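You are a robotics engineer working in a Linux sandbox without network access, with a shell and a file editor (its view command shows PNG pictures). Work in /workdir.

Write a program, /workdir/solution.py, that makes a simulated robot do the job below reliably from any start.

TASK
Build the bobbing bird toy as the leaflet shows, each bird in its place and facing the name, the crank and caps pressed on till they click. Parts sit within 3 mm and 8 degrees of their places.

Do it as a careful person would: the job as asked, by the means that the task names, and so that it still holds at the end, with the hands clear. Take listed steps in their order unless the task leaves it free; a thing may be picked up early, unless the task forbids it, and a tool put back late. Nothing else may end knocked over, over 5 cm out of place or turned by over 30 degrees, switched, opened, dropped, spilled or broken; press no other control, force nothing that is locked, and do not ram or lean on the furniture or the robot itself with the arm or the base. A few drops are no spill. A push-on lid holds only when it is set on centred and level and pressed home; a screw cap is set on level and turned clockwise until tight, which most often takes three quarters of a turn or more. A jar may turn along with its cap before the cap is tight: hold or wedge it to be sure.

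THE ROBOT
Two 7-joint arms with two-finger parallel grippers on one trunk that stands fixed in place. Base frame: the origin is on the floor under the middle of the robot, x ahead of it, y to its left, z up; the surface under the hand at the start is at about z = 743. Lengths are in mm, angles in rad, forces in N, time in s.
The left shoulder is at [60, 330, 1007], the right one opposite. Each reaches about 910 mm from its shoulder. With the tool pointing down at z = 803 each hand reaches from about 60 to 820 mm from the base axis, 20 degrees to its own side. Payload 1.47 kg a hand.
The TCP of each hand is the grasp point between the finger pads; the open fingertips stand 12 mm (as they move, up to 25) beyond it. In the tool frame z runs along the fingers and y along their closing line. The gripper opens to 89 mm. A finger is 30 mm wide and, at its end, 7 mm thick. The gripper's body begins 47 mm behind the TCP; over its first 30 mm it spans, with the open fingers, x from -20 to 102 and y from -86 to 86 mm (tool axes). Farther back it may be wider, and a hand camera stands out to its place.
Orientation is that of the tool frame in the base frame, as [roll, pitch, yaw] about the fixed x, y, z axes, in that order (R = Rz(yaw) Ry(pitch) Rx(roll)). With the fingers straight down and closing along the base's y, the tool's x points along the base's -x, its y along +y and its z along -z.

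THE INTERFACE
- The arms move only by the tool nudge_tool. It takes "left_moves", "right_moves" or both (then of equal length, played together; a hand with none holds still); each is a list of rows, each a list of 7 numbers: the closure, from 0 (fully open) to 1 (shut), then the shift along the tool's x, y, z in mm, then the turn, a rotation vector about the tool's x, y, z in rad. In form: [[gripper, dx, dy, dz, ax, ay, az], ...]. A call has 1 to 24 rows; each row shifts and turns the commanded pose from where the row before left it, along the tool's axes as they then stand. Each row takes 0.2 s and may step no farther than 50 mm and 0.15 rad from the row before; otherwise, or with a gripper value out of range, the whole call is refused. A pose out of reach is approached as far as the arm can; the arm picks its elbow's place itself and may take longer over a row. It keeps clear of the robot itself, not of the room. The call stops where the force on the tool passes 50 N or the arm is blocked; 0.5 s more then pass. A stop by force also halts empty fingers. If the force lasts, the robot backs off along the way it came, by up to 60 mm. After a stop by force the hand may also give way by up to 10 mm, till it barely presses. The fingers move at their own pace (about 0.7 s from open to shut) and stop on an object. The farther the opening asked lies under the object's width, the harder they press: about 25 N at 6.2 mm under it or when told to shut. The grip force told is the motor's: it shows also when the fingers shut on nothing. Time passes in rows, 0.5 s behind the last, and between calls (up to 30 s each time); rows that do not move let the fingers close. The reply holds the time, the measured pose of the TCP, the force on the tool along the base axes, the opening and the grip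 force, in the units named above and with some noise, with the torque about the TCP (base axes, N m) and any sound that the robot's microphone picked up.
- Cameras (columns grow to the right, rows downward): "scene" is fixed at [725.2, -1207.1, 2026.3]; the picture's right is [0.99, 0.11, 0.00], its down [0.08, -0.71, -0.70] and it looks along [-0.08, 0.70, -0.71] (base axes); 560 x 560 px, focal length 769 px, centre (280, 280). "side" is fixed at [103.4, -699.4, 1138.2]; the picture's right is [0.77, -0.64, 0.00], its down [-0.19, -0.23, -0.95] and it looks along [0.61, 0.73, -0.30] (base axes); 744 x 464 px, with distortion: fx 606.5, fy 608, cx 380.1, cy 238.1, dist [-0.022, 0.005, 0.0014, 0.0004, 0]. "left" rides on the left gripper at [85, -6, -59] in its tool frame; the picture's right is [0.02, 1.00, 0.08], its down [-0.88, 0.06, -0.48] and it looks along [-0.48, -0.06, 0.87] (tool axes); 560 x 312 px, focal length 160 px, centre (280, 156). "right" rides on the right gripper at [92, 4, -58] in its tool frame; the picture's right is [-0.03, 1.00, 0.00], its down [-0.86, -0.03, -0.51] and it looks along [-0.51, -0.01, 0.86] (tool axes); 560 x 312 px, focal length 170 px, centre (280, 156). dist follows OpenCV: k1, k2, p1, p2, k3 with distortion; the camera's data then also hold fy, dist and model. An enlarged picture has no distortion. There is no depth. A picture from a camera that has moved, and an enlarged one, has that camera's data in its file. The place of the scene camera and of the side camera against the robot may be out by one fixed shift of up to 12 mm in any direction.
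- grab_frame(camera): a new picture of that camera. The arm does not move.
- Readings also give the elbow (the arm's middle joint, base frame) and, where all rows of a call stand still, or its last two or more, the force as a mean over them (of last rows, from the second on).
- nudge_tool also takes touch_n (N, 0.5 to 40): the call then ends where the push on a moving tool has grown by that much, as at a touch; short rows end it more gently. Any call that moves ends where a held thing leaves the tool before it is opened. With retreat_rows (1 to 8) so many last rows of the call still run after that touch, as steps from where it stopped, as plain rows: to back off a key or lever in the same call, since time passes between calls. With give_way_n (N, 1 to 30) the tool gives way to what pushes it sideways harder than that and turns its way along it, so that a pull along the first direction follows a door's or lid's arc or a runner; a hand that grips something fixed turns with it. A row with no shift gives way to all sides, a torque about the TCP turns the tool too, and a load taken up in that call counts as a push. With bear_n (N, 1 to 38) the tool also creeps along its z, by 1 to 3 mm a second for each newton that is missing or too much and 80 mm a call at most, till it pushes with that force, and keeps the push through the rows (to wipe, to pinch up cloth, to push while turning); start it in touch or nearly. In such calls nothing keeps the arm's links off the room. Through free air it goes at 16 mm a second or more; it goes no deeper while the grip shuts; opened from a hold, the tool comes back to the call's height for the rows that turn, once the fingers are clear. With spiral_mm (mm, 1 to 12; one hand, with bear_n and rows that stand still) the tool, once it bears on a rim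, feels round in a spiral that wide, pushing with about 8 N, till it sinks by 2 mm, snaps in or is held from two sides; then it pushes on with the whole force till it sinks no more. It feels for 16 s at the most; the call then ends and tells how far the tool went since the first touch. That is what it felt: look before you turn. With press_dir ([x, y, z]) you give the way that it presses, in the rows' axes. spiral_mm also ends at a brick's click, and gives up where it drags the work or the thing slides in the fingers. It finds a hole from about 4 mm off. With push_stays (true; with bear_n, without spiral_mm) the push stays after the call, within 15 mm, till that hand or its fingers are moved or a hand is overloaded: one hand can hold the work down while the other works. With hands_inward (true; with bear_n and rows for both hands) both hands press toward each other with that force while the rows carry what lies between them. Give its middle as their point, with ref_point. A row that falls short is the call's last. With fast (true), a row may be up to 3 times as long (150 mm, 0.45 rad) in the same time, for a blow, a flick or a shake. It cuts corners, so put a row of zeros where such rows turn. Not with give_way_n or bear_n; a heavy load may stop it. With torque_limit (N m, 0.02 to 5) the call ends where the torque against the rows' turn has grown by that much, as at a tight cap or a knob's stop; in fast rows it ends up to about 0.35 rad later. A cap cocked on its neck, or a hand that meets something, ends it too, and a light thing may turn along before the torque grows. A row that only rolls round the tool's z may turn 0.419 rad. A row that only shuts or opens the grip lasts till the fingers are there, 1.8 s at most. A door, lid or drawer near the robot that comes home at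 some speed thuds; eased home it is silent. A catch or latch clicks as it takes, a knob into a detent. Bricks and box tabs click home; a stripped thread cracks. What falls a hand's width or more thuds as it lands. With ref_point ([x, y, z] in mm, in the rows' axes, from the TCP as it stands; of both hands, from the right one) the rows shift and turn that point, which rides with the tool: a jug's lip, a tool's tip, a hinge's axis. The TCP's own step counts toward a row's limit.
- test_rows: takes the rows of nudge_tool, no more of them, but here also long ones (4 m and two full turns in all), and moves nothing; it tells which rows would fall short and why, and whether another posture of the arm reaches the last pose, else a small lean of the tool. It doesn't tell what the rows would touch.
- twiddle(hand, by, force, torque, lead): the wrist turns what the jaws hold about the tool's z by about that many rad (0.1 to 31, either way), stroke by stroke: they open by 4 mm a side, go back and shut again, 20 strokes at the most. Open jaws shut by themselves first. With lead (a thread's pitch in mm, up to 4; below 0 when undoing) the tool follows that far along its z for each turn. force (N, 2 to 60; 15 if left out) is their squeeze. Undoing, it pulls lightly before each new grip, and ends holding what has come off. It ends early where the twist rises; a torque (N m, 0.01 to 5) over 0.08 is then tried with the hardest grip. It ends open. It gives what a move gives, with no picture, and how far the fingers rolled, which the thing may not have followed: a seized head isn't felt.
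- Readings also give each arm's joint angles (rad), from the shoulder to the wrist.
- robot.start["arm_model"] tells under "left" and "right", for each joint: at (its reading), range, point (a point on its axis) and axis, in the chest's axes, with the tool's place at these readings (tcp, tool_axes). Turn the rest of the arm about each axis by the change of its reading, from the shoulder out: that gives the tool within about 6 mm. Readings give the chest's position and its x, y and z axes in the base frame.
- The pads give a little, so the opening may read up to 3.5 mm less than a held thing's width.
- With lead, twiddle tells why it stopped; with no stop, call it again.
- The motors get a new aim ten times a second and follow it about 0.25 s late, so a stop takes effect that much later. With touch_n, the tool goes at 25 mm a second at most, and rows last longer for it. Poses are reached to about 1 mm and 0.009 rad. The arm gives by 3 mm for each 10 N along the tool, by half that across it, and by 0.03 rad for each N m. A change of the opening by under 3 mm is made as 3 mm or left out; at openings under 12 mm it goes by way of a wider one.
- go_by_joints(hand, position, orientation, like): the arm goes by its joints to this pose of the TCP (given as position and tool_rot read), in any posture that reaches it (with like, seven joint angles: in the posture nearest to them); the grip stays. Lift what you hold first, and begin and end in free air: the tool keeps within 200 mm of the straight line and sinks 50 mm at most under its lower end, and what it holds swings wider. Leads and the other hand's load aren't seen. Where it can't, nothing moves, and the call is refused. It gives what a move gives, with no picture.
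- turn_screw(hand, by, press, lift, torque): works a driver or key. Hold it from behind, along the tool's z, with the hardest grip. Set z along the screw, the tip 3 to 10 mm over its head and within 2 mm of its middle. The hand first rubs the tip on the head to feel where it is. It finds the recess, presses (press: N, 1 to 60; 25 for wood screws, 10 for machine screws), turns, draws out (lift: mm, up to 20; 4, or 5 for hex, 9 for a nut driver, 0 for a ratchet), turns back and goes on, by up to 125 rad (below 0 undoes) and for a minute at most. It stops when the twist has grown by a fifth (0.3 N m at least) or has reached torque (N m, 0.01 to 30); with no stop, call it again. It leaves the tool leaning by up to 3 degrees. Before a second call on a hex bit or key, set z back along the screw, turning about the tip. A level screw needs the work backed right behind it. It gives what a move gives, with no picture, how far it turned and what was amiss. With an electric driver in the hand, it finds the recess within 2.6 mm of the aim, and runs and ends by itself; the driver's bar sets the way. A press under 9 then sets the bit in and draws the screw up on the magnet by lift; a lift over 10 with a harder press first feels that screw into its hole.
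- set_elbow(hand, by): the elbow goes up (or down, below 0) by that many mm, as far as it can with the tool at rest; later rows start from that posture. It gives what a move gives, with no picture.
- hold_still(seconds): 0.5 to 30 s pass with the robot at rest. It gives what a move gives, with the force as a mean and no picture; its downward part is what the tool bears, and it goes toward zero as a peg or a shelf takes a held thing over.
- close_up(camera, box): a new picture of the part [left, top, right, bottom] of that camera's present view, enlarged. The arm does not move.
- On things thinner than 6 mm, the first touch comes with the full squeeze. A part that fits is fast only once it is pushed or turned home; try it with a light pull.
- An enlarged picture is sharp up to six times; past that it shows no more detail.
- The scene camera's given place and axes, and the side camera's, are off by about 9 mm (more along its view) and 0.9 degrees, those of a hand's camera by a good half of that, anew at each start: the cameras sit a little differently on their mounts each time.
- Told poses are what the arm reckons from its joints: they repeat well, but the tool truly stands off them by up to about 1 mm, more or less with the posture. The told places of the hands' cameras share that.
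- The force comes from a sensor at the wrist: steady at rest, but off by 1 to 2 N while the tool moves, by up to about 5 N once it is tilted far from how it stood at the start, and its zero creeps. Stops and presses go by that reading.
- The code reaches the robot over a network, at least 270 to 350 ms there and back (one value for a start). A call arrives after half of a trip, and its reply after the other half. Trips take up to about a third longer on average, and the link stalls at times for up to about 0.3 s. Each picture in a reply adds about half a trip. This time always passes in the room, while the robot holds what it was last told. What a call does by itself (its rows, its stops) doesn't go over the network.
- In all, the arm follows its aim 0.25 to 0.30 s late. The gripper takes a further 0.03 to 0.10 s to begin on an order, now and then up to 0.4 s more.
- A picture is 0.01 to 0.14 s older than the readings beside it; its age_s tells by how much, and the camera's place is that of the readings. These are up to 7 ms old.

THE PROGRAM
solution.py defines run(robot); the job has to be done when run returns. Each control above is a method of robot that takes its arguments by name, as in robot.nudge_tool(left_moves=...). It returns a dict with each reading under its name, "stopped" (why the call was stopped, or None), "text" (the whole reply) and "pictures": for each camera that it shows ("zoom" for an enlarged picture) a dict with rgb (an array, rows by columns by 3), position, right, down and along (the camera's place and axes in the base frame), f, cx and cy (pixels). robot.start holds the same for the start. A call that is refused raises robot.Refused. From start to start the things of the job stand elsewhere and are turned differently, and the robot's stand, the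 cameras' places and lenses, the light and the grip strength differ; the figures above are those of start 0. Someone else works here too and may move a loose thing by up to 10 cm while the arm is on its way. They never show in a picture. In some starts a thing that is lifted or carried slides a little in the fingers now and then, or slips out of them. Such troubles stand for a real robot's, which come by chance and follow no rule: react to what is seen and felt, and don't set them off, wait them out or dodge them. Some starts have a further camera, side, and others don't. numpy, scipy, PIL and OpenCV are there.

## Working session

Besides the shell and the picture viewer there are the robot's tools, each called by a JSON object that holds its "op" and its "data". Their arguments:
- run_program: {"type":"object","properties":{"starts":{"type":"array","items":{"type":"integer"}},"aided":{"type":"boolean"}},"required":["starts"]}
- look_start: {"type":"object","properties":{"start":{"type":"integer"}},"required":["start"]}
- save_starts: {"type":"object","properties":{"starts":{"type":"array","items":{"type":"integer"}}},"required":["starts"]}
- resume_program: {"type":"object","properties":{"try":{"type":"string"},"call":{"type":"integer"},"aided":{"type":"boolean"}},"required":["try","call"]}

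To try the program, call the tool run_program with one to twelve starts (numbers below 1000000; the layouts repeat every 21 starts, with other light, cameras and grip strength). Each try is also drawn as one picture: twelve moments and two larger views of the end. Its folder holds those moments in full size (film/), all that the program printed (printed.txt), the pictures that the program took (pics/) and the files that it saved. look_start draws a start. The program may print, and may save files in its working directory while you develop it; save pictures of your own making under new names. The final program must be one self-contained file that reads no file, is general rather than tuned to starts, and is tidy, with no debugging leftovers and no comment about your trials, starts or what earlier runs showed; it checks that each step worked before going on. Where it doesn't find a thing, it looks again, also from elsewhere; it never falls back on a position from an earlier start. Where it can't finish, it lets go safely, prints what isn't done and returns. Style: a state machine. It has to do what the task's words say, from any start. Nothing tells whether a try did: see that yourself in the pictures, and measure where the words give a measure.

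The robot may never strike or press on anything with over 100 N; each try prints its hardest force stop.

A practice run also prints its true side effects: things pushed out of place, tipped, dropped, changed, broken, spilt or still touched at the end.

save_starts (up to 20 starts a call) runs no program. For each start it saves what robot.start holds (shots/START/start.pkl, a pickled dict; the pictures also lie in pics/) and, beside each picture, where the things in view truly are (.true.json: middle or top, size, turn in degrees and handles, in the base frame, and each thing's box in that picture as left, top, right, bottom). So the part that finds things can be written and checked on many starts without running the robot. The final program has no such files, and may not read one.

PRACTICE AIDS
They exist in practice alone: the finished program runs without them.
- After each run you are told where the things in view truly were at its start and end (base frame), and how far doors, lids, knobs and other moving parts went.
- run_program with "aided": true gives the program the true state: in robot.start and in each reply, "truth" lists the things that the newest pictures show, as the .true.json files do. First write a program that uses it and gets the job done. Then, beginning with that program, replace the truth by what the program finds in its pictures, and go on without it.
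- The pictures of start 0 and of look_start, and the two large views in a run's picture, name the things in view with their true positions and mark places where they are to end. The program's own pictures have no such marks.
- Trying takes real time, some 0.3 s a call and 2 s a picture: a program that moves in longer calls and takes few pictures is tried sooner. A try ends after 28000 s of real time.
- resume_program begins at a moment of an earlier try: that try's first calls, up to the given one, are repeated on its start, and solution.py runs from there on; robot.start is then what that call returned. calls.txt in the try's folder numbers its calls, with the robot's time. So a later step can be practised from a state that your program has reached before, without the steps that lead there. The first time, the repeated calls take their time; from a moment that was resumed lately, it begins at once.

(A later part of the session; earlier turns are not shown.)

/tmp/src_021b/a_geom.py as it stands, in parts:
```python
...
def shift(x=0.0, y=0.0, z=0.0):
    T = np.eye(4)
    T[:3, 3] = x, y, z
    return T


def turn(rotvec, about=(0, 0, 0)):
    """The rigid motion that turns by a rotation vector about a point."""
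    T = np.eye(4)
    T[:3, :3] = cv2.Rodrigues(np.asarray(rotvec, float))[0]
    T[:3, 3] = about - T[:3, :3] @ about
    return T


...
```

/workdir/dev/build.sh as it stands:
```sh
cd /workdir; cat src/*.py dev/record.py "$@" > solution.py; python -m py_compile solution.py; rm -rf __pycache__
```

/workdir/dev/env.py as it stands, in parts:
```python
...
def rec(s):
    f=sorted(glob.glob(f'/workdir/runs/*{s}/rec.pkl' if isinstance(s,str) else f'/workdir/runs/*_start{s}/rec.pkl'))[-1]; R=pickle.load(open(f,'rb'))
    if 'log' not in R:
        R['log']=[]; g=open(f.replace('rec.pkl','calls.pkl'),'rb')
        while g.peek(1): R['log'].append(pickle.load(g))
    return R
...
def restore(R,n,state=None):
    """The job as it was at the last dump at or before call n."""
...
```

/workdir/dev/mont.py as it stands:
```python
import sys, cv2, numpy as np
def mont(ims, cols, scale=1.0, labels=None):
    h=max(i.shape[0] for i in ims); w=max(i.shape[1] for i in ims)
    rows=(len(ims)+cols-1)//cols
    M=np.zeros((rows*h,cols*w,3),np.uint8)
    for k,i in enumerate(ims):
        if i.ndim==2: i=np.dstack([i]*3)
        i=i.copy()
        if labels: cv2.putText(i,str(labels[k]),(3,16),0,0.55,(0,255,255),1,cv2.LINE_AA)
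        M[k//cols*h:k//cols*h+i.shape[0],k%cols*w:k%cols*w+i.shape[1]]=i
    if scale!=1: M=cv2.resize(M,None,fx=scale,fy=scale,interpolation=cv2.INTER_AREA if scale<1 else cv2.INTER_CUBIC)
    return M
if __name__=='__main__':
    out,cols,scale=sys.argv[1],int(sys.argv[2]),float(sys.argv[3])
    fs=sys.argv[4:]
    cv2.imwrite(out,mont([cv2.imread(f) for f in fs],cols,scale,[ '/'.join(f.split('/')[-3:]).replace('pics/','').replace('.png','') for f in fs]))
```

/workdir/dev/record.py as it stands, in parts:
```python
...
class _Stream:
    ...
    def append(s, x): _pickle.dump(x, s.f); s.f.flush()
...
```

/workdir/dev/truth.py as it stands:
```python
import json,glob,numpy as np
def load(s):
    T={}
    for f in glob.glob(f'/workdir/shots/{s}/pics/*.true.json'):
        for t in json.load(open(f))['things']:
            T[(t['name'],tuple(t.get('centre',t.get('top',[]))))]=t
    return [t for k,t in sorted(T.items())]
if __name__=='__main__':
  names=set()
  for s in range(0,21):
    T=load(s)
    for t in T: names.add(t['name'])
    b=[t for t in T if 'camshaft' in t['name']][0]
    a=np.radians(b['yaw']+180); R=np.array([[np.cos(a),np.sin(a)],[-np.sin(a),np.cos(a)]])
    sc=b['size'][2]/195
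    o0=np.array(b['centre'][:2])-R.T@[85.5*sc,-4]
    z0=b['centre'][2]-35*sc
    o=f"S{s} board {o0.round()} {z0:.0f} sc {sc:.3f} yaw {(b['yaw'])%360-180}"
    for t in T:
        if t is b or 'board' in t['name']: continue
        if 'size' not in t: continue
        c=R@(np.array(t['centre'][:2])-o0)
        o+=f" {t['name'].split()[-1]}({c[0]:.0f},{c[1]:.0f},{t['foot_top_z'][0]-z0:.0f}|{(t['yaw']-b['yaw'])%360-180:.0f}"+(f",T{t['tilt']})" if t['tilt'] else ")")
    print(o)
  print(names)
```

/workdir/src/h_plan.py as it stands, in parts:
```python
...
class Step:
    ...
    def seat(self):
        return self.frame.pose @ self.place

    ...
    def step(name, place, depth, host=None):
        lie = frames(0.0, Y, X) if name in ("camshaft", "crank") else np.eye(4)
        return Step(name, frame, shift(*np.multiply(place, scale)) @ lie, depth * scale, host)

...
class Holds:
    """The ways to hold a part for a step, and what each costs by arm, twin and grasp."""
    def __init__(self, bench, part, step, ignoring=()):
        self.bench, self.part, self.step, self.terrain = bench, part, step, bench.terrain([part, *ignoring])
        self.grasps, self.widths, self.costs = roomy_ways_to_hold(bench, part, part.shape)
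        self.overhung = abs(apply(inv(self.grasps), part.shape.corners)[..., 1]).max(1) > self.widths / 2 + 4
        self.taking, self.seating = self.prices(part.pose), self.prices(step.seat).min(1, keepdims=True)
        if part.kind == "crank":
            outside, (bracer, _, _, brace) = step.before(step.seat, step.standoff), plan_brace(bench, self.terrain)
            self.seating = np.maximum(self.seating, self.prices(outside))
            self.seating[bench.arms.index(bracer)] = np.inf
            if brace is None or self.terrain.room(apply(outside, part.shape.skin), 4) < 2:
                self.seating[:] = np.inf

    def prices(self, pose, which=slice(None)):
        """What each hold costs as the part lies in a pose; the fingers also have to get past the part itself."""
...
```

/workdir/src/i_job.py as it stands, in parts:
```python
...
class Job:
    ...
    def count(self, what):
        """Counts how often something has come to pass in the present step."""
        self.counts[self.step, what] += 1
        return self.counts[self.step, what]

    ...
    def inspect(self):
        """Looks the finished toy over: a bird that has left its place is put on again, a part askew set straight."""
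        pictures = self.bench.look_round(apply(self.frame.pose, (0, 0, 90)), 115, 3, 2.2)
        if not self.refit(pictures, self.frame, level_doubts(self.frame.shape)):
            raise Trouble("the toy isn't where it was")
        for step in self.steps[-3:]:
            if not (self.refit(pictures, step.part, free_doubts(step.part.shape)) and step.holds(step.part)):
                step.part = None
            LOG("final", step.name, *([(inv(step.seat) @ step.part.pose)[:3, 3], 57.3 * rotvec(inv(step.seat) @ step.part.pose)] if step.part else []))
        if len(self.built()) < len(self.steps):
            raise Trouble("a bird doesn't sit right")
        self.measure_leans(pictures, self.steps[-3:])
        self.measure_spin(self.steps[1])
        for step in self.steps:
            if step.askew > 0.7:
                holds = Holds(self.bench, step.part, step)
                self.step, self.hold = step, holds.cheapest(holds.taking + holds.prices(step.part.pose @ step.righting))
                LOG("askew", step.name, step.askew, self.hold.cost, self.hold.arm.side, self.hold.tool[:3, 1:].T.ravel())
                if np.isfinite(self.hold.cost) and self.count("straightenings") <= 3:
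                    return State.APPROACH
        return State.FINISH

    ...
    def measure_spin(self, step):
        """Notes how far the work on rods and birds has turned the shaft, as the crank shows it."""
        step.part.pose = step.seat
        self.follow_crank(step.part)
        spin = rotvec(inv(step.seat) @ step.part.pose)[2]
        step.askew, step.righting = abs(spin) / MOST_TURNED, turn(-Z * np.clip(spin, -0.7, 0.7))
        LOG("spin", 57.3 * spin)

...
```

```bash
cd /workdir && cat dev/env.py | head -70; cat > /tmp/t1.py <<'EOF'
import sys; sys.dont_write_bytecode=True
exec(open('/workdir/dev/env.py').read())
def LOG(*a): pass
import re,glob
for s in sorted(glob.glob('/workdir/runs/021_*')):
    s=s.split('/')[-1]
    R=rec(s); n=[k[0] for k in R['keep'] if k[1]=='INSPECT'][0]
    job=restore(R,n,'INSPECT'); b=job.bench; st=job.steps[1]; 
    out=[]
    for cr in (False,True):
      b.cramped=cr
      for deg in (8,24,-24):
        st.part.pose=st.seat@turn(Z*np.radians(deg))
        h=Holds(b,st.part,st); p=h.prices(st.seat)
        out.append((deg,np.isfinite(h.taking).sum(),np.isfinite(p).sum(),round(float((h.taking+p).min()),1)))
    print(s,np.round(job.frame.pose[:3,3]),np.round(job.frame.pose[:2,0],2),[tuple(map(float,o)) for o in out],flush=True)
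EOF
python /tmp/t1.py
```

```text
import sys,pickle,time,glob,json,os
sys.path.insert(0,'/workdir/dev')
from mont import mont
import truth
for f in sorted(glob.glob('/workdir/src/*.py')): exec(compile(open(f).read(),f,'exec'))
np.set_printoptions(suppress=True,precision=2,linewidth=200)
def LOG(*a): print(*[np.round(x,2) if isinstance(x,(np.ndarray,float)) else x for x in a])
KEEP={}
def dec(d): return dict(d,rgb=cv2.imdecode(d['rgb'],1))
def rec(s):
    f=sorted(glob.glob(f'/workdir/runs/*{s}/rec.pkl' if isinstance(s,str) else f'/workdir/runs/*_start{s}/rec.pkl'))[-1]; R=pickle.load(open(f,'rb'))
    if 'log' not in R:
        R['log']=[]; g=open(f.replace('rec.pkl','calls.pkl'),'rb')
        while g.peek(1): R['log'].append(pickle.load(g))
    return R
def bgr(p): return (np.clip((p.rgb[:,:,::-1]/255)**0.8,0,1)*255).astype(np.uint8)
def draw(pic,items,k=2,crop=True,size=None):
    im=cv2.resize(bgr(pic),None,fx=k,fy=k,interpolation=cv2.INTER_CUBIC); allp=[]
    for shape,pose in items:
        o=Outline(pic,shape,pose,[i for i in items if i[1] is not pose]); P=(o.pixels+.5)*k-.5; allp.append(P)
        for p in P: cv2.circle(im,(int(p[0]*16),int(p[1]*16)),12,(255,255,0),-1,cv2.LINE_AA,4)
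    P=np.vstack(allp if crop is True or not crop else allp[:crop])
    if crop and len(P):
        a=np.maximum(P.min(0)-25*k,0).astype(int); b=(P.max(0)+25*k).astype(int); im=im[a[1]:b[1],a[0]:b[0]]
    if size:
        f=min(size[0]/im.shape[1],size[1]/im.shape[0]); im=cv2.resize(im,None,fx=f,fy=f,interpolation=cv2.INTER_AREA)
    return im
def euler(T): return np.degrees(Rotation.from_matrix(T[:3,:3]).as_euler('xyz'))
def true_board(s):
    T=truth.load(s%21 if s>39 else s); sh=[t for t in T if 'camshaft' in t['name']][0]; cr=[t for t in T if 'crank' in t['name']][0]; f=[t for t in T if 'frame' in t['name']][0]
    sc=sh['size'][2]/200; b=[t for t in T if 'project board' in t['name']]
    yaw=(b[0]['yaw']+45)%90-45 if b else cr['yaw'] if s%21!=18 else 4
    B=turn(Z*np.radians(yaw)); B[:3,3]=np.array(sh['centre'])-B[:3,:3]@[88*sc,-4,0]
    if b: B[:2,3]=b[0]['centre'][:2]
    B[2,3]=f['foot_top_z'][0]
    return B,sc,T
def load_views(s,fixes=None):
    R=rec(s); K=R['keep']
    class Rb: start=R['start']
    bench=Bench(Rb); out=[]
    if fixes is not None:
        for a,f in zip(bench.arms,fixes): a.set_mount(a.mount@f)
    for tag,side,d in K['pics']:
        a=bench.arms[side=='right']; p=Picture(dec(d),d['tool']@a.mount,[(a.hand(88)[0],d['tool'])]); p.tag=tag; p.side=side; out.append(p)
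    return bench,K,out
def SHOW(*a): pass
def DUMP(*a): pass
def TEST(*a): return False
class Replay:
    """Plays a recorded run back to the program, call by call."""
    class Refused(Exception): pass
    def __init__(s,R,n=0): s.R=R; s.start=R['start']; s.n=n
    def __getattr__(s,name):
        def call(**kw):
            nm,k,r=s.R['log'][s.n]; s.n+=1
            assert nm==name,(s.n,nm,name)
            if isinstance(r,str): raise s.Refused(r)
            return dict(r,pictures={c:dec(v) for c,v in r['pictures'].items()})
        return call
def restore(R,n,state=None):
    """The job as it was at the last dump at or before call n."""
    key=[k for k in R['keep'] if k[0]<=n and state in(None,k[1])][-1]; K=R['keep'][key]
    job=Job(Replay(R,key[0])); b=job.bench; b.set_board(K['board'],K['scale']); b.parts=[]
    for kind,paint,pose,ih in K['parts']:
        p=Part(kind,b.scale,paint); p.pose,p.in_hand,p.taken=pose,ih,ih; b.parts.append(p)
    job.frame=b.parts[0]; P=lambda i:None if i is None else b.parts[i]
    last=[r for _,_,r in R['log'][:key[0]] if not isinstance(r,str) and 'left_position' in r][-1]
    for a,(m,tm,tint,cl,load,*_) in zip(b.arms,K['arms']): a.set_mount(m); a.mat_tint=tint; a.closure=cl; a.load=P(load); a.note(last); a.aim=a.pose
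    if K['steps']:
        inv_names={v:k for k,v in BIRD_NAMES.items()}
021_start128 [585.  33. 750.] [ 0.24 -0.97] [(8.0, 0.0, 0.0, inf), (24.0, 0.0, 0.0, inf), (-24.0, 0.0, 0.0, inf), (8.0, 40.0, 38.0, 2.6), (24.0, 40.0, 38.0, 3.3), (-24.0, 36.0, 38.0, 3.3)]
021_start129 [631. -23. 747.] [ 0.06 -1.  ] [(8.0, 10.0, 11.0, 2.6), (24.0, 10.0, 11.0, 3.2), (-24.0, 9.0, 11.0, 3.4), (8.0, 43.0, 33.0, 2.1), (24.0, 43.0, 33.0, 2.7), (-24.0, 42.0, 33.0, 2.9)]
021_start132 [667.  76. 756.] [ 0.2  -0.98] [(8.0, 0.0, 0.0, inf), (24.0, 0.0, 0.0, inf), (-24.0, 0.0, 0.0, inf), (8.0, 36.0, 38.0, 3.1), (24.0, 36.0, 38.0, 3.9), (-24.0, 39.0, 38.0, 4.2)]
021_start136 [639. 149. 748.] [ 0.39 -0.92] [(8.0, 4.0, 1.0, inf), (24.0, 4.0, 1.0, inf), (-24.0, 2.0, 1.0, 4.4), (8.0, 40.0, 31.0, 3.1), (24.0, 42.0, 31.0, 3.6), (-24.0, 37.0, 31.0, 3.8)]
021_start137 [ 611. -119.  753.] [0.3  0.95] [(8.0, 0.0, 1.0, inf), (24.0, 2.0, 1.0, inf), (-24.0, 0.0, 1.0, inf), (8.0, 35.0, 37.0, 2.5), (24.0, 36.0, 37.0, 3.3), (-24.0, 36.0, 37.0, 3.7)]
021_start140 [573. -27. 742.] [-0.21 -0.98] [(8.0, 2.0, 3.0, inf), (24.0, 2.0, 3.0, 4.1), (-24.0, 0.0, 3.0, inf), (8.0, 54.0, 48.0, 2.5), (24.0, 51.0, 48.0, 3.0), (-24.0, 52.0, 48.0, 2.7)]
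021_start141 [600.  -9. 748.] [-0.03 -1.  ] [(8.0, 12.0, 14.0, 2.7), (24.0, 12.0, 14.0, 3.2), (-24.0, 11.0, 14.0, 3.3), (8.0, 49.0, 54.0, 2.2), (24.0, 51.0, 54.0, 2.7), (-24.0, 52.0, 54.0, 2.8)]
021_start145 [566. -25. 742.] [-0.31 -0.95] [(8.0, 23.0, 31.0, 2.9), (24.0, 24.0, 31.0, 3.4), (-24.0, 25.0, 31.0, 3.2), (8.0, 60.0, 50.0, 2.4), (24.0, 57.0, 50.0, 2.9), (-24.0, 62.0, 50.0, 2.7)]
```

```bash
cd /workdir && cat > /tmp/rep.py <<'EOF'
J,H,F,G='src/i_job.py','src/h_plan.py','src/f_bench.py','src/g_sight.py'
def rep(f,a,b):
    t=open(f).read(); assert t.count(a)==1,(f,a,t.count(a)); open(f,'w').write(t.replace(a,b))
EOF
python - <<'EOF'
exec(open('/tmp/rep.py').read())
rep(H,'''        self.overhung = abs(''','''        if part is step.part and part.kind == "crank":
            self.grasps = shift(0, 0, 3) @ self.grasps  # in the finished toy, the deck is close behind it
        self.overhung = abs(''')
EOF
sed -i 's/round(float((h.taking+p).min()),1)))/round(float((h.taking+p).min()),1))); c=h.cheapest(h.taking+p); cr or deg!=24 or print(np.round((inv(job.frame.pose)@c.tool)[:3].T.ravel(),2))/' /tmp/t1.py; python /tmp/t1.py
```

```text
[  0.98   0.03  -0.17   0.    -0.99  -0.16  -0.17   0.15  -0.97 117.34  -2.8   61.33]
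021_start128 [585.  33. 750.] [ 0.24 -0.97] [(8.0, 36.0, 38.0, 1.8), (24.0, 35.0, 38.0, 2.5), (-24.0, 33.0, 38.0, 2.5), (8.0, 58.0, 57.0, 1.8), (24.0, 58.0, 57.0, 2.5), (-24.0, 58.0, 57.0, 2.5)]
[  0.98   0.03  -0.17   0.    -0.99  -0.16  -0.17   0.15  -0.97 118.92  -2.79  61.96]
021_start129 [631. -23. 747.] [ 0.06 -1.  ] [(8.0, 35.0, 34.0, 1.0), (24.0, 36.0, 34.0, 1.6), (-24.0, 33.0, 34.0, 1.8), (8.0, 64.0, 52.0, 1.0), (24.0, 64.0, 52.0, 1.6), (-24.0, 66.0, 52.0, 1.8)]
[  0.98   0.07  -0.16   0.    -0.91  -0.41  -0.17   0.4   -0.9  115.76  -7.31  59.36]
021_start132 [667.  76. 756.] [ 0.2  -0.98] [(8.0, 27.0, 32.0, 1.9), (24.0, 29.0, 32.0, 3.0), (-24.0, 25.0, 32.0, 3.4), (8.0, 47.0, 46.0, 1.9), (24.0, 48.0, 46.0, 3.0), (-24.0, 52.0, 46.0, 3.4)]
[ -1.    -0.     0.    -0.     0.91   0.41  -0.     0.41  -0.91 114.64  -5.72  57.2 ]
021_start136 [639. 149. 748.] [ 0.39 -0.92] [(8.0, 24.0, 24.0, 2.1), (24.0, 24.0, 24.0, inf), (-24.0, 23.0, 24.0, 3.0), (8.0, 55.0, 43.0, 2.1), (24.0, 55.0, 43.0, 2.6), (-24.0, 48.0, 43.0, 2.9)]
[  0.98  -0.02  -0.17  -0.    -0.99   0.1   -0.17  -0.1   -0.98 118.45   1.87  61.89]
021_start137 [ 611. -119.  753.] [0.3  0.95] [(8.0, 29.0, 34.0, 1.4), (24.0, 27.0, 34.0, 3.1), (-24.0, 31.0, 34.0, 2.5), (8.0, 47.0, 52.0, 1.4), (24.0, 49.0, 52.0, 3.1), (-24.0, 51.0, 52.0, 2.5)]
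[  0.98   0.03  -0.17   0.    -0.99  -0.16  -0.17   0.15  -0.97 115.26  -2.81  60.49]
021_start140 [573. -27. 742.] [-0.21 -0.98] [(8.0, 33.0, 39.0, 1.4), (24.0, 32.0, 39.0, 1.9), (-24.0, 32.0, 39.0, 1.6), (8.0, 74.0, 63.0, 1.4), (24.0, 72.0, 63.0, 1.9), (-24.0, 78.0, 63.0, 1.6)]
[  0.98   0.03  -0.17   0.    -0.99  -0.16  -0.17   0.15  -0.97 115.61  -2.81  60.63]
021_start141 [600.  -9. 748.] [-0.03 -1.  ] [(8.0, 37.0, 50.0, 1.1), (24.0, 37.0, 50.0, 1.6), (-24.0, 35.0, 50.0, 1.7), (8.0, 75.0, 80.0, 1.1), (24.0, 77.0, 80.0, 1.6), (-24.0, 77.0, 80.0, 1.7)]
[  0.98   0.07  -0.16  -0.    -0.91  -0.41  -0.17   0.4   -0.9  114.24  -7.33  58.73]
021_start145 [566. -25. 742.] [-0.31 -0.95] [(8.0, 35.0, 46.0, 1.3), (24.0, 35.0, 46.0, 1.8), (-24.0, 37.0, 46.0, 1.6), (8.0, 100.0, 81.0, 1.3), (24.0, 96.0, 81.0, 1.8), (-24.0, 103.0, 81.0, 1.6)]
```

```bash
cd /workdir && python - <<'EOF'
exec(open('/tmp/rep.py').read())
rep(J,'np.clip(spin, -0.7, 0.7)','np.clip(spin, -0.25, 0.25)')
rep(J,'self.count("straightenings") <= 3','self.count("straightenings") <= 5')
EOF
sed -i 's/(8,24,-24)/(14.3,-14.3)/; s/for cr in (False,True)/for cr in (False,)/' /tmp/t1.py; python /tmp/t1.py; python dev/mkresume.py 021_start145 362 INSPECT
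```

```text
021_start128 [585.  33. 750.] [ 0.24 -0.97] [(14.3, 39.0, 38.0, 2.2), (-14.3, 33.0, 38.0, 2.2)]
021_start129 [631. -23. 747.] [ 0.06 -1.  ] [(14.3, 34.0, 34.0, 1.4), (-14.3, 36.0, 34.0, 1.3)]
021_start132 [667.  76. 756.] [ 0.2  -0.98] [(14.3, 29.0, 32.0, 2.5), (-14.3, 32.0, 32.0, 2.4)]
021_start136 [639. 149. 748.] [ 0.39 -0.92] [(14.3, 23.0, 24.0, 2.3), (-14.3, 24.0, 24.0, 2.3)]
021_start137 [ 611. -119.  753.] [0.3  0.95] [(14.3, 34.0, 34.0, 1.3), (-14.3, 33.0, 34.0, 1.3)]
021_start140 [573. -27. 742.] [-0.21 -0.98] [(14.3, 38.0, 39.0, 1.3), (-14.3, 42.0, 39.0, 1.2)]
021_start141 [600.  -9. 748.] [-0.03 -1.  ] [(14.3, 48.0, 50.0, 1.3), (-14.3, 50.0, 50.0, 1.2)]
021_start145 [566. -25. 742.] [-0.31 -0.95] [(14.3, 46.0, 46.0, 1.3), (-14.3, 47.0, 46.0, 1.2)]
(362, 'INSPECT')
```

{"op": "resume_program", "data": {"try": "021_start145", "call": 362}}

```text
start 145: the program ran to its end; ended at 847 s after 114 calls; force stops 0; side effects: none; picture: runs/023_start145/film.png
truly, at the start (base frame, mm): toy frame middle [564.0, -26.0, 789.0], turned -107.0 degrees; camshaft middle [707.0, -32.0, 765.0], turned 0.0 degrees; guide deck middle [489.0, 162.0, 751.0], turned 82.0 degrees; push rod middle [691.0, 248.0, 770.0], turned -178.0 degrees; whittled bird middle [759.0, -175.0, 765.0], turned -73.0 degrees; push rod middle [691.0, 201.0, 770.0], turned 90.0 degrees; whittled bird middle [749.0, -282.0, 765.0], turned 136.0 degrees; push rod middle [692.0, 154.0, 770.0], turned -88.0 degrees; whittled bird middle [607.0, -310.0, 765.0], turned 129.0 degrees; acorn cap middle [731.0, 271.0, 751.0], turned -138.0 degrees; acorn cap middle [753.0, 133.0, 751.0], turned -136.0 degrees; crank disc middle [558.0, -231.0, 761.0], turned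 1.0 degrees; bobbing bird toy project board middle [623.0, -29.0, 749.0], turned -90.0 degrees
truly, at the end (base frame, mm): toy frame middle [566.0, -25.0, 789.0], turned -108.0 degrees; camshaft middle [564.0, -27.0, 786.0], turned 162.0 degrees; guide deck middle [566.0, -25.0, 818.0], turned -108.0 degrees; whittled bird middle [584.0, 18.0, 872.0], turned -108.0 degrees; whittled bird middle [570.0, -27.0, 868.0], turned -108.0 degrees; push rod middle [551.0, -69.0, 827.0], turned -108.0 degrees; whittled bird middle [553.0, -70.0, 868.0], turned -108.0 degrees; acorn cap middle [559.0, -106.0, 836.0], turned -158.0 degrees; crank disc middle [533.0, -123.0, 785.0], turned -18.0 degrees; duster middle [549.0, -472.0, 750.0], its own corners [[636.0, -474.0, 731.0], [524.0, -536.0, 731.0], [551.0, -424.0, 731.0], [613.0, -458.0, 769.0]], 18% lying open
The toy is built.
sim 847 s, real 175 s, cpu 19 s, calls 114, peak 250 MB
```

```bash
cd /workdir && grep -v "refit .* bird\|refit frame\|final" runs/023_start145/log.txt | cut -c1-170
```

```text
[0] == INSPECT
  [1] 650s nudge r [549.6, -69.5, 958.0] F[0.1, 0.5, -0.2] gap 88.8  
  [2] 652s go_by r [528.1, -82.6, 1020.8] F[0.2, 0.0, 0.5] gap 88.8  
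  [5] 658s go_by r [559.6, 34.5, 1018.9] F[0.0, 0.2, 0.2] gap 88.8  
  [8] 662s go_by r [601.7, -56.4, 1028.7] F[-0.3, -0.1, 0.1] gap 88.8  
[10] leans ('red bird', 1.5, [-1.4, -1.4, -1.6]) ('white bird', 1.5, [-1.7, -1.3, -1.5]) ('green bird', 2.8, [-1.9, -2.5, -2.7])
  [11] 666s nudge r [601.3, -56.3, 1028.5] F[-0.3, 0.1, 0.2] gap 88.8  
  [12] 668s go_by r [582.5, -153.0, 888.3] F[0.0, 0.2, 1.1] gap 88.8  
  [14] 672s go_by r [424.2, -154.3, 854.2] F[0.0, 0.2, 0.4] gap 88.8  
[15] refit crank 0.83 [-0.14  2.11 -0.14] [ -7.16 -22.52   0.15]
[15] spin 23.63
[15] askew crank 2.95 3.18 right [  -0.95    0.3     0.11   -0.05    0.2    -0.98  532.81 -133.79  803.17]
[15] == APPROACH
  [16] 676s nudge r [424.4, -154.4, 854.1] F[0.1, 0.1, 0.6] gap 47.7  
  [17] 677s nudge r [424.1, -154.5, 894.5] F[-0.2, 0.0, 0.3] gap 47.7  
  [18] 679s go_by r [536.4, -134.7, 894.1] F[-0.3, 0.2, 0.3] gap 47.7  
  [19] 681s nudge r [535.7, -134.5, 873.1] F[-0.2, 0.3, 0.2] gap 47.7 {'touch_n': 10} 
[20] refit crank 0.9 [ 0.03 -0.3   0.  ] [ 0.   -0.   -0.13]
[20] == GRASP
  [21] 686s nudge r [532.7, -133.4, 803.9] F[-0.2, 0.2, 0.4] gap 47.7 {'touch_n': 5} 
[21] grasp [ 0.74 -0.39  0.57]
  [22] 688s nudge r [532.9, -133.7, 804.0] F[-0.6, 0.0, 3.0] gap 37.2  
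[22] == STRAIGHTEN
  [23] 689s nudge r [536.9, -135.1, 802.9] F[0.2, -0.4, 0.7] gap 37.2  
[23] settle [ 0.34 -0.01  0.  ] [-0.94 -0.12  1.64]
[23] straightened crank [ 0.2 -0.4  0.7]
[23] == RELEASE
  [24] 690s nudge r [536.9, -135.1, 803.0] F[0.1, -0.2, 0.6] gap 37.2  
  [25] 692s nudge r [537.0, -135.1, 803.0] F[0.2, 0.1, 0.7] gap 47.2  
  [26] 694s nudge r [545.1, -137.5, 871.7] F[0.3, 0.1, 0.4] gap 47.2  
[28] refit crank 0.82 [ 1.06 -0.79  0.2 ] [2.55 8.92 3.92]
[28] check crank [-1.26  0.59  0.06]
[28] == PLAN
[28] == INSPECT
  [29] 697s nudge r [545.3, -137.3, 871.6] F[0.4, 0.2, 0.4] gap 88.8  
  [30] 699s nudge r [545.4, -136.9, 932.3] F[-0.6, 0.4, -0.1] gap 88.8  
  [31] 701s go_by r [463.0, 57.8, 980.2] F[0.1, 1.0, 0.8] gap 88.8  
  [34] 706s go_by r [547.2, -77.9, 1022.9] F[-0.2, 0.2, 0.2] gap 88.8  
  [37] 710s go_by r [549.7, -17.5, 1038.2] F[0.2, 0.6, 0.4] gap 88.8  
[39] leans ('red bird', 0.4, [0.5, 0.2, 0.4]) ('white bird', 0.4, [0.0, 0.1, 0.1]) ('green bird', 2.0, [-1.8, -2.3, -2.0])
  [40] 714s nudge r [549.8, -17.6, 1038.0] F[0.1, 0.3, 0.3] gap 88.8  
  [41] 717s go_by r [502.4, -142.9, 909.3] F[-0.3, 0.1, 0.3] gap 88.8  
  [43] 720s go_by r [434.2, -97.4, 864.3] F[0.0, 0.3, 0.3] gap 88.8  
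[44] refit crank 0.87 [-0.12  0.95 -0.17] [-2.64 -8.26  0.29]
[44] spin 8.67
[44] askew crank 1.08 1.76 left [  -0.94    0.3    -0.15    0.19    0.12   -0.97  528.09 -132.08  802.47]
[44] == APPROACH
  [45] 724s go_by r [430.2, -335.0, 1042.5] F[0.3, 0.2, 0.4] gap 88.8  
  [46] 726s nudge l [430.3, 305.0, 1042.7] F[0.3, 0.2, 0.6] gap 47.2  
  [47] 731s go_by l [525.0, -130.9, 912.8] F[0.3, 0.4, 0.2] gap 47.2  
  [48] 733s nudge l [524.9, -131.7, 872.4] F[0.3, 0.5, 0.6] gap 47.2 {'touch_n': 10} 
[49] refit crank 0.8 [-0.42  0.59  0.  ] [-0.    0.   -0.04]
[49] == GRASP
  [50] 738s nudge l [528.6, -131.4, 803.1] F[0.2, 0.4, 0.4] gap 47.2 {'touch_n': 5} 
[50] grasp [0.44 0.95 0.43]
  [51] 739s nudge l [528.3, -131.4, 802.7] F[0.0, 0.4, 0.8] gap 37.2  
[51] == STRAIGHTEN
  [52] 740s nudge l [531.6, -132.3, 802.6] F[-1.3, 1.0, 1.1] gap 37.2  
[52] settle [-0.6   0.05  0.  ] [-1.31 -4.33 -0.08]
  [53] 742s nudge l [531.6, -132.4, 802.6] F[-0.8, 1.7, 0.8] gap 37.2  
[53] settle [-0.62  0.15  0.  ] [-1.01 -3.39  0.09]
  [54] 743s nudge l [530.7, -131.9, 802.8] F[0.0, 0.3, 0.4] gap 37.2  
[54] settle [ 0.22 -0.33  0.  ] [-0.41 -1.52  2.44]
[54] straightened crank [0.  0.3 0.4]
[54] == RELEASE
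  [55] 744s nudge l [530.7, -131.9, 802.7] F[0.1, 0.4, 0.2] gap 37.2  
  [56] 745s nudge l [530.7, -131.9, 802.8] F[-0.1, 0.6, 0.3] gap 46.8  
  [57] 748s nudge l [530.9, -131.9, 873.1] F[0.3, 0.5, 0.2] gap 46.8  
[59] refit crank 0.82 [ 0.59 -0.51  0.51] [-0.02  0.02 -0.78]
[59] check crank [-1.   -0.27  0.34]
[59] == PLAN
[59] == INSPECT
  [60] 750s nudge l [530.6, -132.1, 912.6] F[0.5, 0.2, 0.4] gap 46.8  
  [61] 755s go_by l [430.3, 305.0, 1042.9] F[-0.1, 0.7, 0.2] gap 46.8  
  [62] 756s nudge r [430.1, -334.9, 1042.6] F[-0.4, 0.1, 0.2] gap 88.8  
  [63] 759s go_by r [567.0, -2.3, 1023.7] F[-0.3, 0.4, -0.1] gap 88.8  
  [66] 762s go_by r [490.3, 66.3, 986.3] F[0.2, 0.4, -0.1] gap 88.8  
  [69] 765s go_by r [420.8, -26.9, 978.2] F[-0.2, 0.3, 0.8] gap 88.8  
[71] leans ('red bird', 2.4, [-2.8, -1.9, -2.2]) ('white bird', 0.6, [-0.3, 0.5, 0.2]) ('green bird', 2.2, [-2.1, -1.6, -2.1])
  [72] 770s nudge r [420.9, -26.5, 978.2] F[-0.1, 0.2, 0.5] gap 88.8  
  [73] 774s go_by r [504.3, -80.5, 881.6] F[-0.1, 0.2, 0.2] gap 88.8  
  [75] 775s nudge r [504.3, -80.6, 888.0] F[0.0, 0.0, 0.8] gap 88.8  
  [76] 778s go_by r [564.5, -206.9, 888.3] F[-0.4, 0.2, 0.4] gap 88.8  
  [77] 780s nudge r [563.8, -206.3, 867.5] F[0.3, 0.1, 0.2] gap 88.8 {'touch_n': 10} 
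[78] refit crank 0.91 [ 0.4   2.03 -0.04] [0.04 0.11 0.01]
[78] spin -0.12
[78] askew red bird 0.82 0.11 left [ -0.31  -0.95  -0.     0.03  -0.01  -1.   576.43  20.27 889.87]
[78] == APPROACH
  [79] 789s go_by r [430.0, -335.1, 1042.3] F[-0.1, 0.2, 0.3] gap 88.8  
  [80] 790s nudge l [430.4, 305.2, 1042.8] F[-0.3, 0.5, 0.4] gap 31.9  
  [81] 794s go_by l [576.8, 19.8, 959.9] F[0.1, 0.7, 0.4] gap 31.9  
[82] == GRASP
  [83] 798s nudge l [576.3, 21.0, 890.1] F[0.2, 0.6, 0.5] gap 31.9 {'touch_n': 5} 
[83] grasp [-0.15  0.44  0.22]
  [84] 799s nudge l [576.2, 21.0, 890.3] F[0.0, 0.5, 0.6] gap 21.6  
[84] == STRAIGHTEN
  [85] 801s nudge l [579.3, 17.6, 890.9] F[0.2, 0.4, 0.7] gap 21.6  
[85] settle [0.38 0.2  0.  ] [ 0.08 -2.06 -0.99]
[85] straightened red bird [0.2 0.4 0.7]
[85] == RELEASE
  [86] 802s nudge l [579.2, 17.8, 890.9] F[0.4, 0.3, 0.6] gap 21.6  
  [87] 803s nudge l [579.3, 17.8, 891.0] F[0.3, 0.1, 0.3] gap 31.5  
  [88] 806s nudge l [578.9, 17.1, 961.1] F[0.3, 0.5, 0.4] gap 31.5  
[90] check red bird [ 0.59  1.64 -0.02]
[90] == PLAN
[90] == INSPECT
  [91] 810s go_by l [430.4, 305.1, 1042.4] F[0.1, 0.8, 0.4] gap 31.5  
  [92] 811s nudge r [430.1, -335.0, 1042.2] F[-0.3, 0.4, 0.4] gap 88.8  
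  [93] 815s go_by r [530.0, -10.4, 1025.0] F[-0.2, 0.2, 0.3] gap 88.8  
  [96] 818s go_by r [450.1, -102.1, 984.4] F[-0.6, 0.3, 0.0] gap 88.8  
  [99] 822s go_by r [574.3, -160.0, 988.5] F[0.0, -0.2, -0.1] gap 88.8  
[103] leans ('red bird', 1.7, [1.5, 2.1, 1.7]) ('white bird', 1.7, [1.7, 1.8, 1.6]) ('green bird', 1.2, [-0.9, -0.6, -1.0])
  [104] 827s nudge r [574.3, -159.7, 988.5] F[0.0, -0.2, 0.0] gap 88.8  
  [105] 832s go_by r [569.7, -103.9, 920.8] F[0.0, 0.2, -0.1] gap 88.8  
  [106] 834s nudge r [568.9, -102.9, 900.0] F[0.2, -0.1, 0.3] gap 88.8 {'touch_n': 10} 
  [108] 836s nudge r [569.3, -103.2, 936.5] F[-0.5, 0.2, -0.2] gap 88.8  
  [109] 838s go_by r [533.3, -88.8, 936.7] F[0.1, 0.1, -0.1] gap 88.8  
  [110] 841s nudge r [533.5, -88.8, 896.3] F[-0.3, 0.5, 0.1] gap 88.8 {'touch_n': 10} 
[111] refit crank 0.87 [ 0.05  1.85 -0.14] [-0.86 -2.68 -0.01]
[111] spin 2.82
[111] == FINISH
  [112] 843s nudge l [430.2, 305.0, 1042.4] F[-0.3, 0.6, 0.3] gap 31.5  
  [113] 845s nudge r [533.7, -88.6, 947.3] F[-0.2, 0.3, 0.1] gap 88.8  
  [114] 847s go_by r [429.9, -335.2, 1042.8] F[0.0, 0.0, 0.0] gap 88.8  
```

View /workdir/runs/023_start145/film.png

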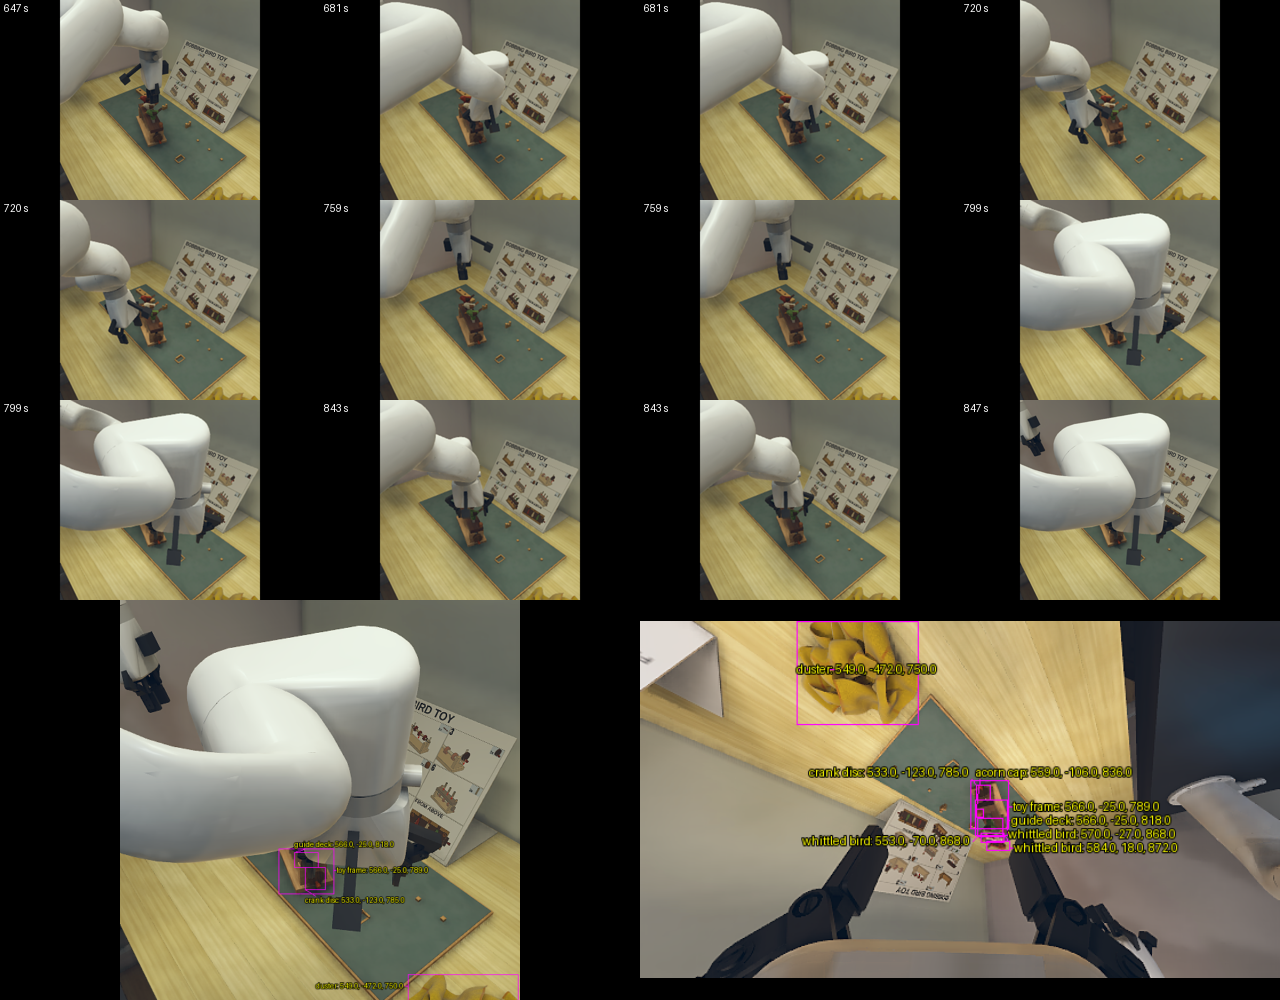

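```bash
cd /workdir && grep -H "hold crank" runs/01[3-7]_*/log.txt runs/021_*/log.txt | grep -v "False$" | cut -c1-150; sh dev/build.sh; python - <<'EOF'
for s in range(146,175): print(s,s%21,end=' | ')
EOF
```

```text
runs/015_start32/log.txt:[133] hold crank 2.64 False right [  -1.     -0.08   -0.      0.     -0.     -1.    588.22 -265.    787.85] [  0.    -1.     
runs/015_start32/log.txt:[158] hold crank 25.81 False left [  0.04  -1.    -0.    -0.    -0.    -1.   540.18 -74.63 783.13] [ -0.35  -0.35  -0.87 542.
runs/015_start32/log.txt:[173] hold crank 25.8 False left [ -0.76   0.65  -0.     0.     0.    -1.   534.89  42.71 783.09] [  0.5   -0.    -0.87 530.5
runs/015_start32/log.txt:[187] hold crank 25.97 False left [ -0.08  -1.     0.    -0.     0.    -1.   543.61  48.76 783.09] [  0.35   0.35  -0.87 532.
runs/015_start32/log.txt:[201] hold crank 25.72 False left [  0.77  -0.64  -0.    -0.    -0.    -1.   530.24  34.3  783.13] [  0.35   0.35  -0.87 535.
runs/015_start32/log.txt:[215] hold crank 25.94 False left [  0.75  -0.66  -0.    -0.    -0.    -1.   529.98  -6.22 783.13] [  0.5   -0.    -0.87 530.
runs/015_start32/log.txt:[229] hold crank 25.94 False left [  0.08  -1.    -0.    -0.    -0.    -1.   542.92  45.83 783.09] [  0.5   -0.    -0.87 533.
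runs/015_start32/log.txt:[243] hold crank 26.16 False left [ -0.09  -1.     0.    -0.     0.    -1.   526.87   9.38 783.13] [ -0.35  -0.35  -0.87 542.
runs/015_start32/log.txt:[257] hold crank 25.93 False left [ -0.77   0.64  -0.     0.     0.    -1.   545.96  59.66 783.13] [ -0.35  -0.35  -0.87 542.
runs/015_start32/log.txt:[271] hold crank 25.83 False left [ -0.76   0.65  -0.     0.     0.    -1.   533.5   42.7  783.09] [  0.5   -0.    -0.87 530.
runs/015_start32/log.txt:[285] hold crank 25.84 False left [  0.07  -1.    -0.    -0.    -0.    -1.   543.62  46.15 783.09] [  0.5   -0.    -0.87 530.
runs/015_start32/log.txt:[299] hold crank 25.87 False left [ -0.08  -1.     0.    -0.     0.    -1.   542.62  49.07 783.09] [ -0.35  -0.35  -0.87 545.
runs/015_start32/log.txt:[313] hold crank 25.94 False left [ -0.78   0.63  -0.     0.     0.    -1.   535.23   1.13 783.09] [  0.5   -0.    -0.87 533.
runs/015_start32/log.txt:[327] hold crank 25.92 False left [ -0.07  -1.     0.    -0.     0.    -1.   545.27  10.11 783.09] [  0.35   0.35  -0.87 532.
runs/015_start32/log.txt:[341] hold crank 25.99 False left [  0.76  -0.65  -0.    -0.    -0.    -1.   530.28  33.34 783.13] [  0.35   0.35  -0.87 535.
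runs/015_start32/log.txt:[355] hold crank 26.05 False left [  0.75  -0.66  -0.    -0.    -0.    -1.   543.02  10.86 783.09] [  0.5   -0.    -0.87 530.
runs/015_start33/log.txt:[251] hold crank 3.09 False right [  -0.99   -0.05   -0.1     0.1     0.01   -1.    609.73 -296.8   799.56] [ -1.     0.     
runs/015_start37/log.txt:[99] hold crank 26.5 False right [   0.08   -1.      0.     -0.     -0.     -1.    524.07 -192.09  778.79] [   0.35   -0.35  
runs/015_start37/log.txt:[113] hold crank 25.87 False right [  0.64   0.77   0.    -0.     0.    -1.   502.15 -99.   772.79] [  -0.35    0.35   -0.87 
runs/015_start37/log.txt:[127] hold crank 25.81 False right [   0.68    0.73   -0.      0.     -0.     -1.    510.81 -101.13  772.75] [   0.35   -0.35
runs/015_start37/log.txt:[141] hold crank 25.69 False right [  -0.76   -0.65    0.     -0.      0.     -1.    551.18 -251.82  772.75] [   0.35   -0.35
runs/015_start37/log.txt:[155] hold crank 25.97 False right [  -0.64   -0.77   -0.     -0.      0.     -1.    547.92 -254.13  772.75] [   0.35    0.35
runs/015_start37/log.txt:[169] hold crank 25.68 False left [  -0.65    0.76   -0.     -0.     -0.     -1.    518.24 -100.82  772.75] [  -0.35    0.35 
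runs/015_start37/log.txt:[184] hold crank 25.75 False left [  -0.78   -0.63   -0.      0.     -0.     -1.    511.94 -102.37  772.75] [   0.5    -0.   
runs/015_start37/log.txt:[198] hold crank 25.76 False left [   0.15   -0.99   -0.     -0.     -0.     -1.    502.05 -106.35  772.79] [ -0.    -0.5   -
runs/015_start37/log.txt:[214] hold crank 25.69 False left [ -0.99  -0.11  -0.    -0.     0.    -1.   556.32 336.01 772.75] [   0.5    -0.     -0.87  
runs/015_start37/log.txt:[230] hold crank 25.92 False left [  -0.08   -1.      0.     -0.      0.     -1.    521.39 -104.96  772.75] [   0.5    -0.   
runs/015_start37/log.txt:[244] hold crank 25.96 False left [   0.09   -1.     -0.     -0.     -0.     -1.    520.68 -107.82  772.75] [   0.35    0.35 
runs/015_start37/log.txt:[258] hold crank 25.84 False right [   0.64   -0.77    0.     -0.     -0.     -1.    518.62 -100.42  772.75] [   0.35   -0.35
runs/015_start37/log.txt:[273] hold crank 25.99 False right [  -0.64   -0.77   -0.     -0.      0.     -1.    548.2  -254.    772.75] [   0.35   -0.35
runs/015_start37/log.txt:[287] hold crank 25.68 False right [  -0.77   -0.64    0.     -0.      0.     -1.    551.26 -250.07  772.75] [  -0.     -0.5 
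runs/015_start37/log.txt:[301] hold crank 26.39 False right [  -0.99   -0.1    -0.     -0.      0.     -1.    542.31 -253.65  772.75] [   0.5    -0.  
runs/015_start38/log.txt:[98] hold crank 2.46 False right [   1.      0.01    0.      0.      0.     -1.    565.29 -242.62  787.53] [  0.5   -0.87   0
runs/015_start40/log.txt:[105] hold crank 5.19 False right [  -0.91   -0.42    0.      0.     -0.     -1.    542.48 -167.13  769.16] [   0.      0.   
runs/016_start32/log.txt:[80] hold crank 2.63 False right [  -1.     -0.08   -0.      0.     -0.     -1.    588.17 -264.97  787.97] [  0.    -1.     0
runs/016_start32/log.txt:[105] hold crank 3.12 False left [ -0.94  -0.23  -0.25   0.24   0.06  -0.97 557.62  -6.38 787.54] [  0.    -1.     0.   537.6
runs/016_start33/log.txt:[131] hold crank 2.4 False right [   1.      0.06    0.      0.     -0.     -1.    611.57 -293.68  794.89] [  1.    -0.     0
runs/016_start37/log.txt:[101] hold crank 37.85 False right [   0.39   -0.92    0.     -0.16   -0.07   -0.98  547.97 -192.32  778.48] [ -0.71   0.71  
runs/016_start37/log.txt:[115] hold crank 6.33 False right [  0.71   0.71  -0.     0.35  -0.35  -0.87 514.14 -72.04 775.45] [  0.     0.     1.   516.
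runs/016_start40/log.txt:[101] hold crank 6.15 False right [   0.92   -0.39    0.      0.     -0.     -1.    560.74 -167.47  769.22] [   0.      0.   
runs/016_start41/log.txt:[189] hold crank 38.8 False right [  0.64   0.75  -0.13  -0.07  -0.11  -0.99 588.82 -47.57 782.34] [  0.71  -0.71   0.   500.
runs/016_start41/log.txt:[208] hold crank 29.24 False left [  0.71  -0.7    0.    -0.35  -0.36  -0.87 530.74 -29.04 785.56] [ -0.71   0.71   0.   519.
runs/016_start41/log.txt:[223] hold crank 6.17 False left [ -0.71   0.71   0.     0.35   0.35  -0.87 499.96 -83.19 786.57] [ -1.     0.     0.   629.6
runs/016_start70/log.txt:[100] hold crank 4.57 False right [  -0.98    0.19    0.     -0.     -0.     -1.    649.07 -119.34  782.37] [   0.      0.   
runs/017_start84/log.txt:[81] hold crank 4.0 False right [   1.     -0.06    0.      0.03    0.5    -0.87  587.1  -261.48  790.96] [ -0.71  -0.71   0.
runs/017_start95/log.txt:[75] hold crank 2.77 False right [   1.      0.08    0.      0.      0.     -1.    588.32 -265.61  787.43] [  0.    -1.     0
runs/021_start137/log.txt:[74] hold crank 2.75 False right [   1.      0.08    0.      0.     -0.     -1.    587.86 -265.08  787.28] [  0.    -1.     
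146 20 | 147 0 | 148 1 | 149 2 | 150 3 | 151 4 | 152 5 | 153 6 | 154 7 | 155 8 | 156 9 | 157 10 | 158 11 | 159 12 | 160 13 | 161 14 | 162 15 | 163 16 | 164 17 | 165 18 | 166 19 | 167 20 | 168 0 | 169 1 | 170 2 | 171 3 | 172 4 | 173 5 | 174 6 | 
```

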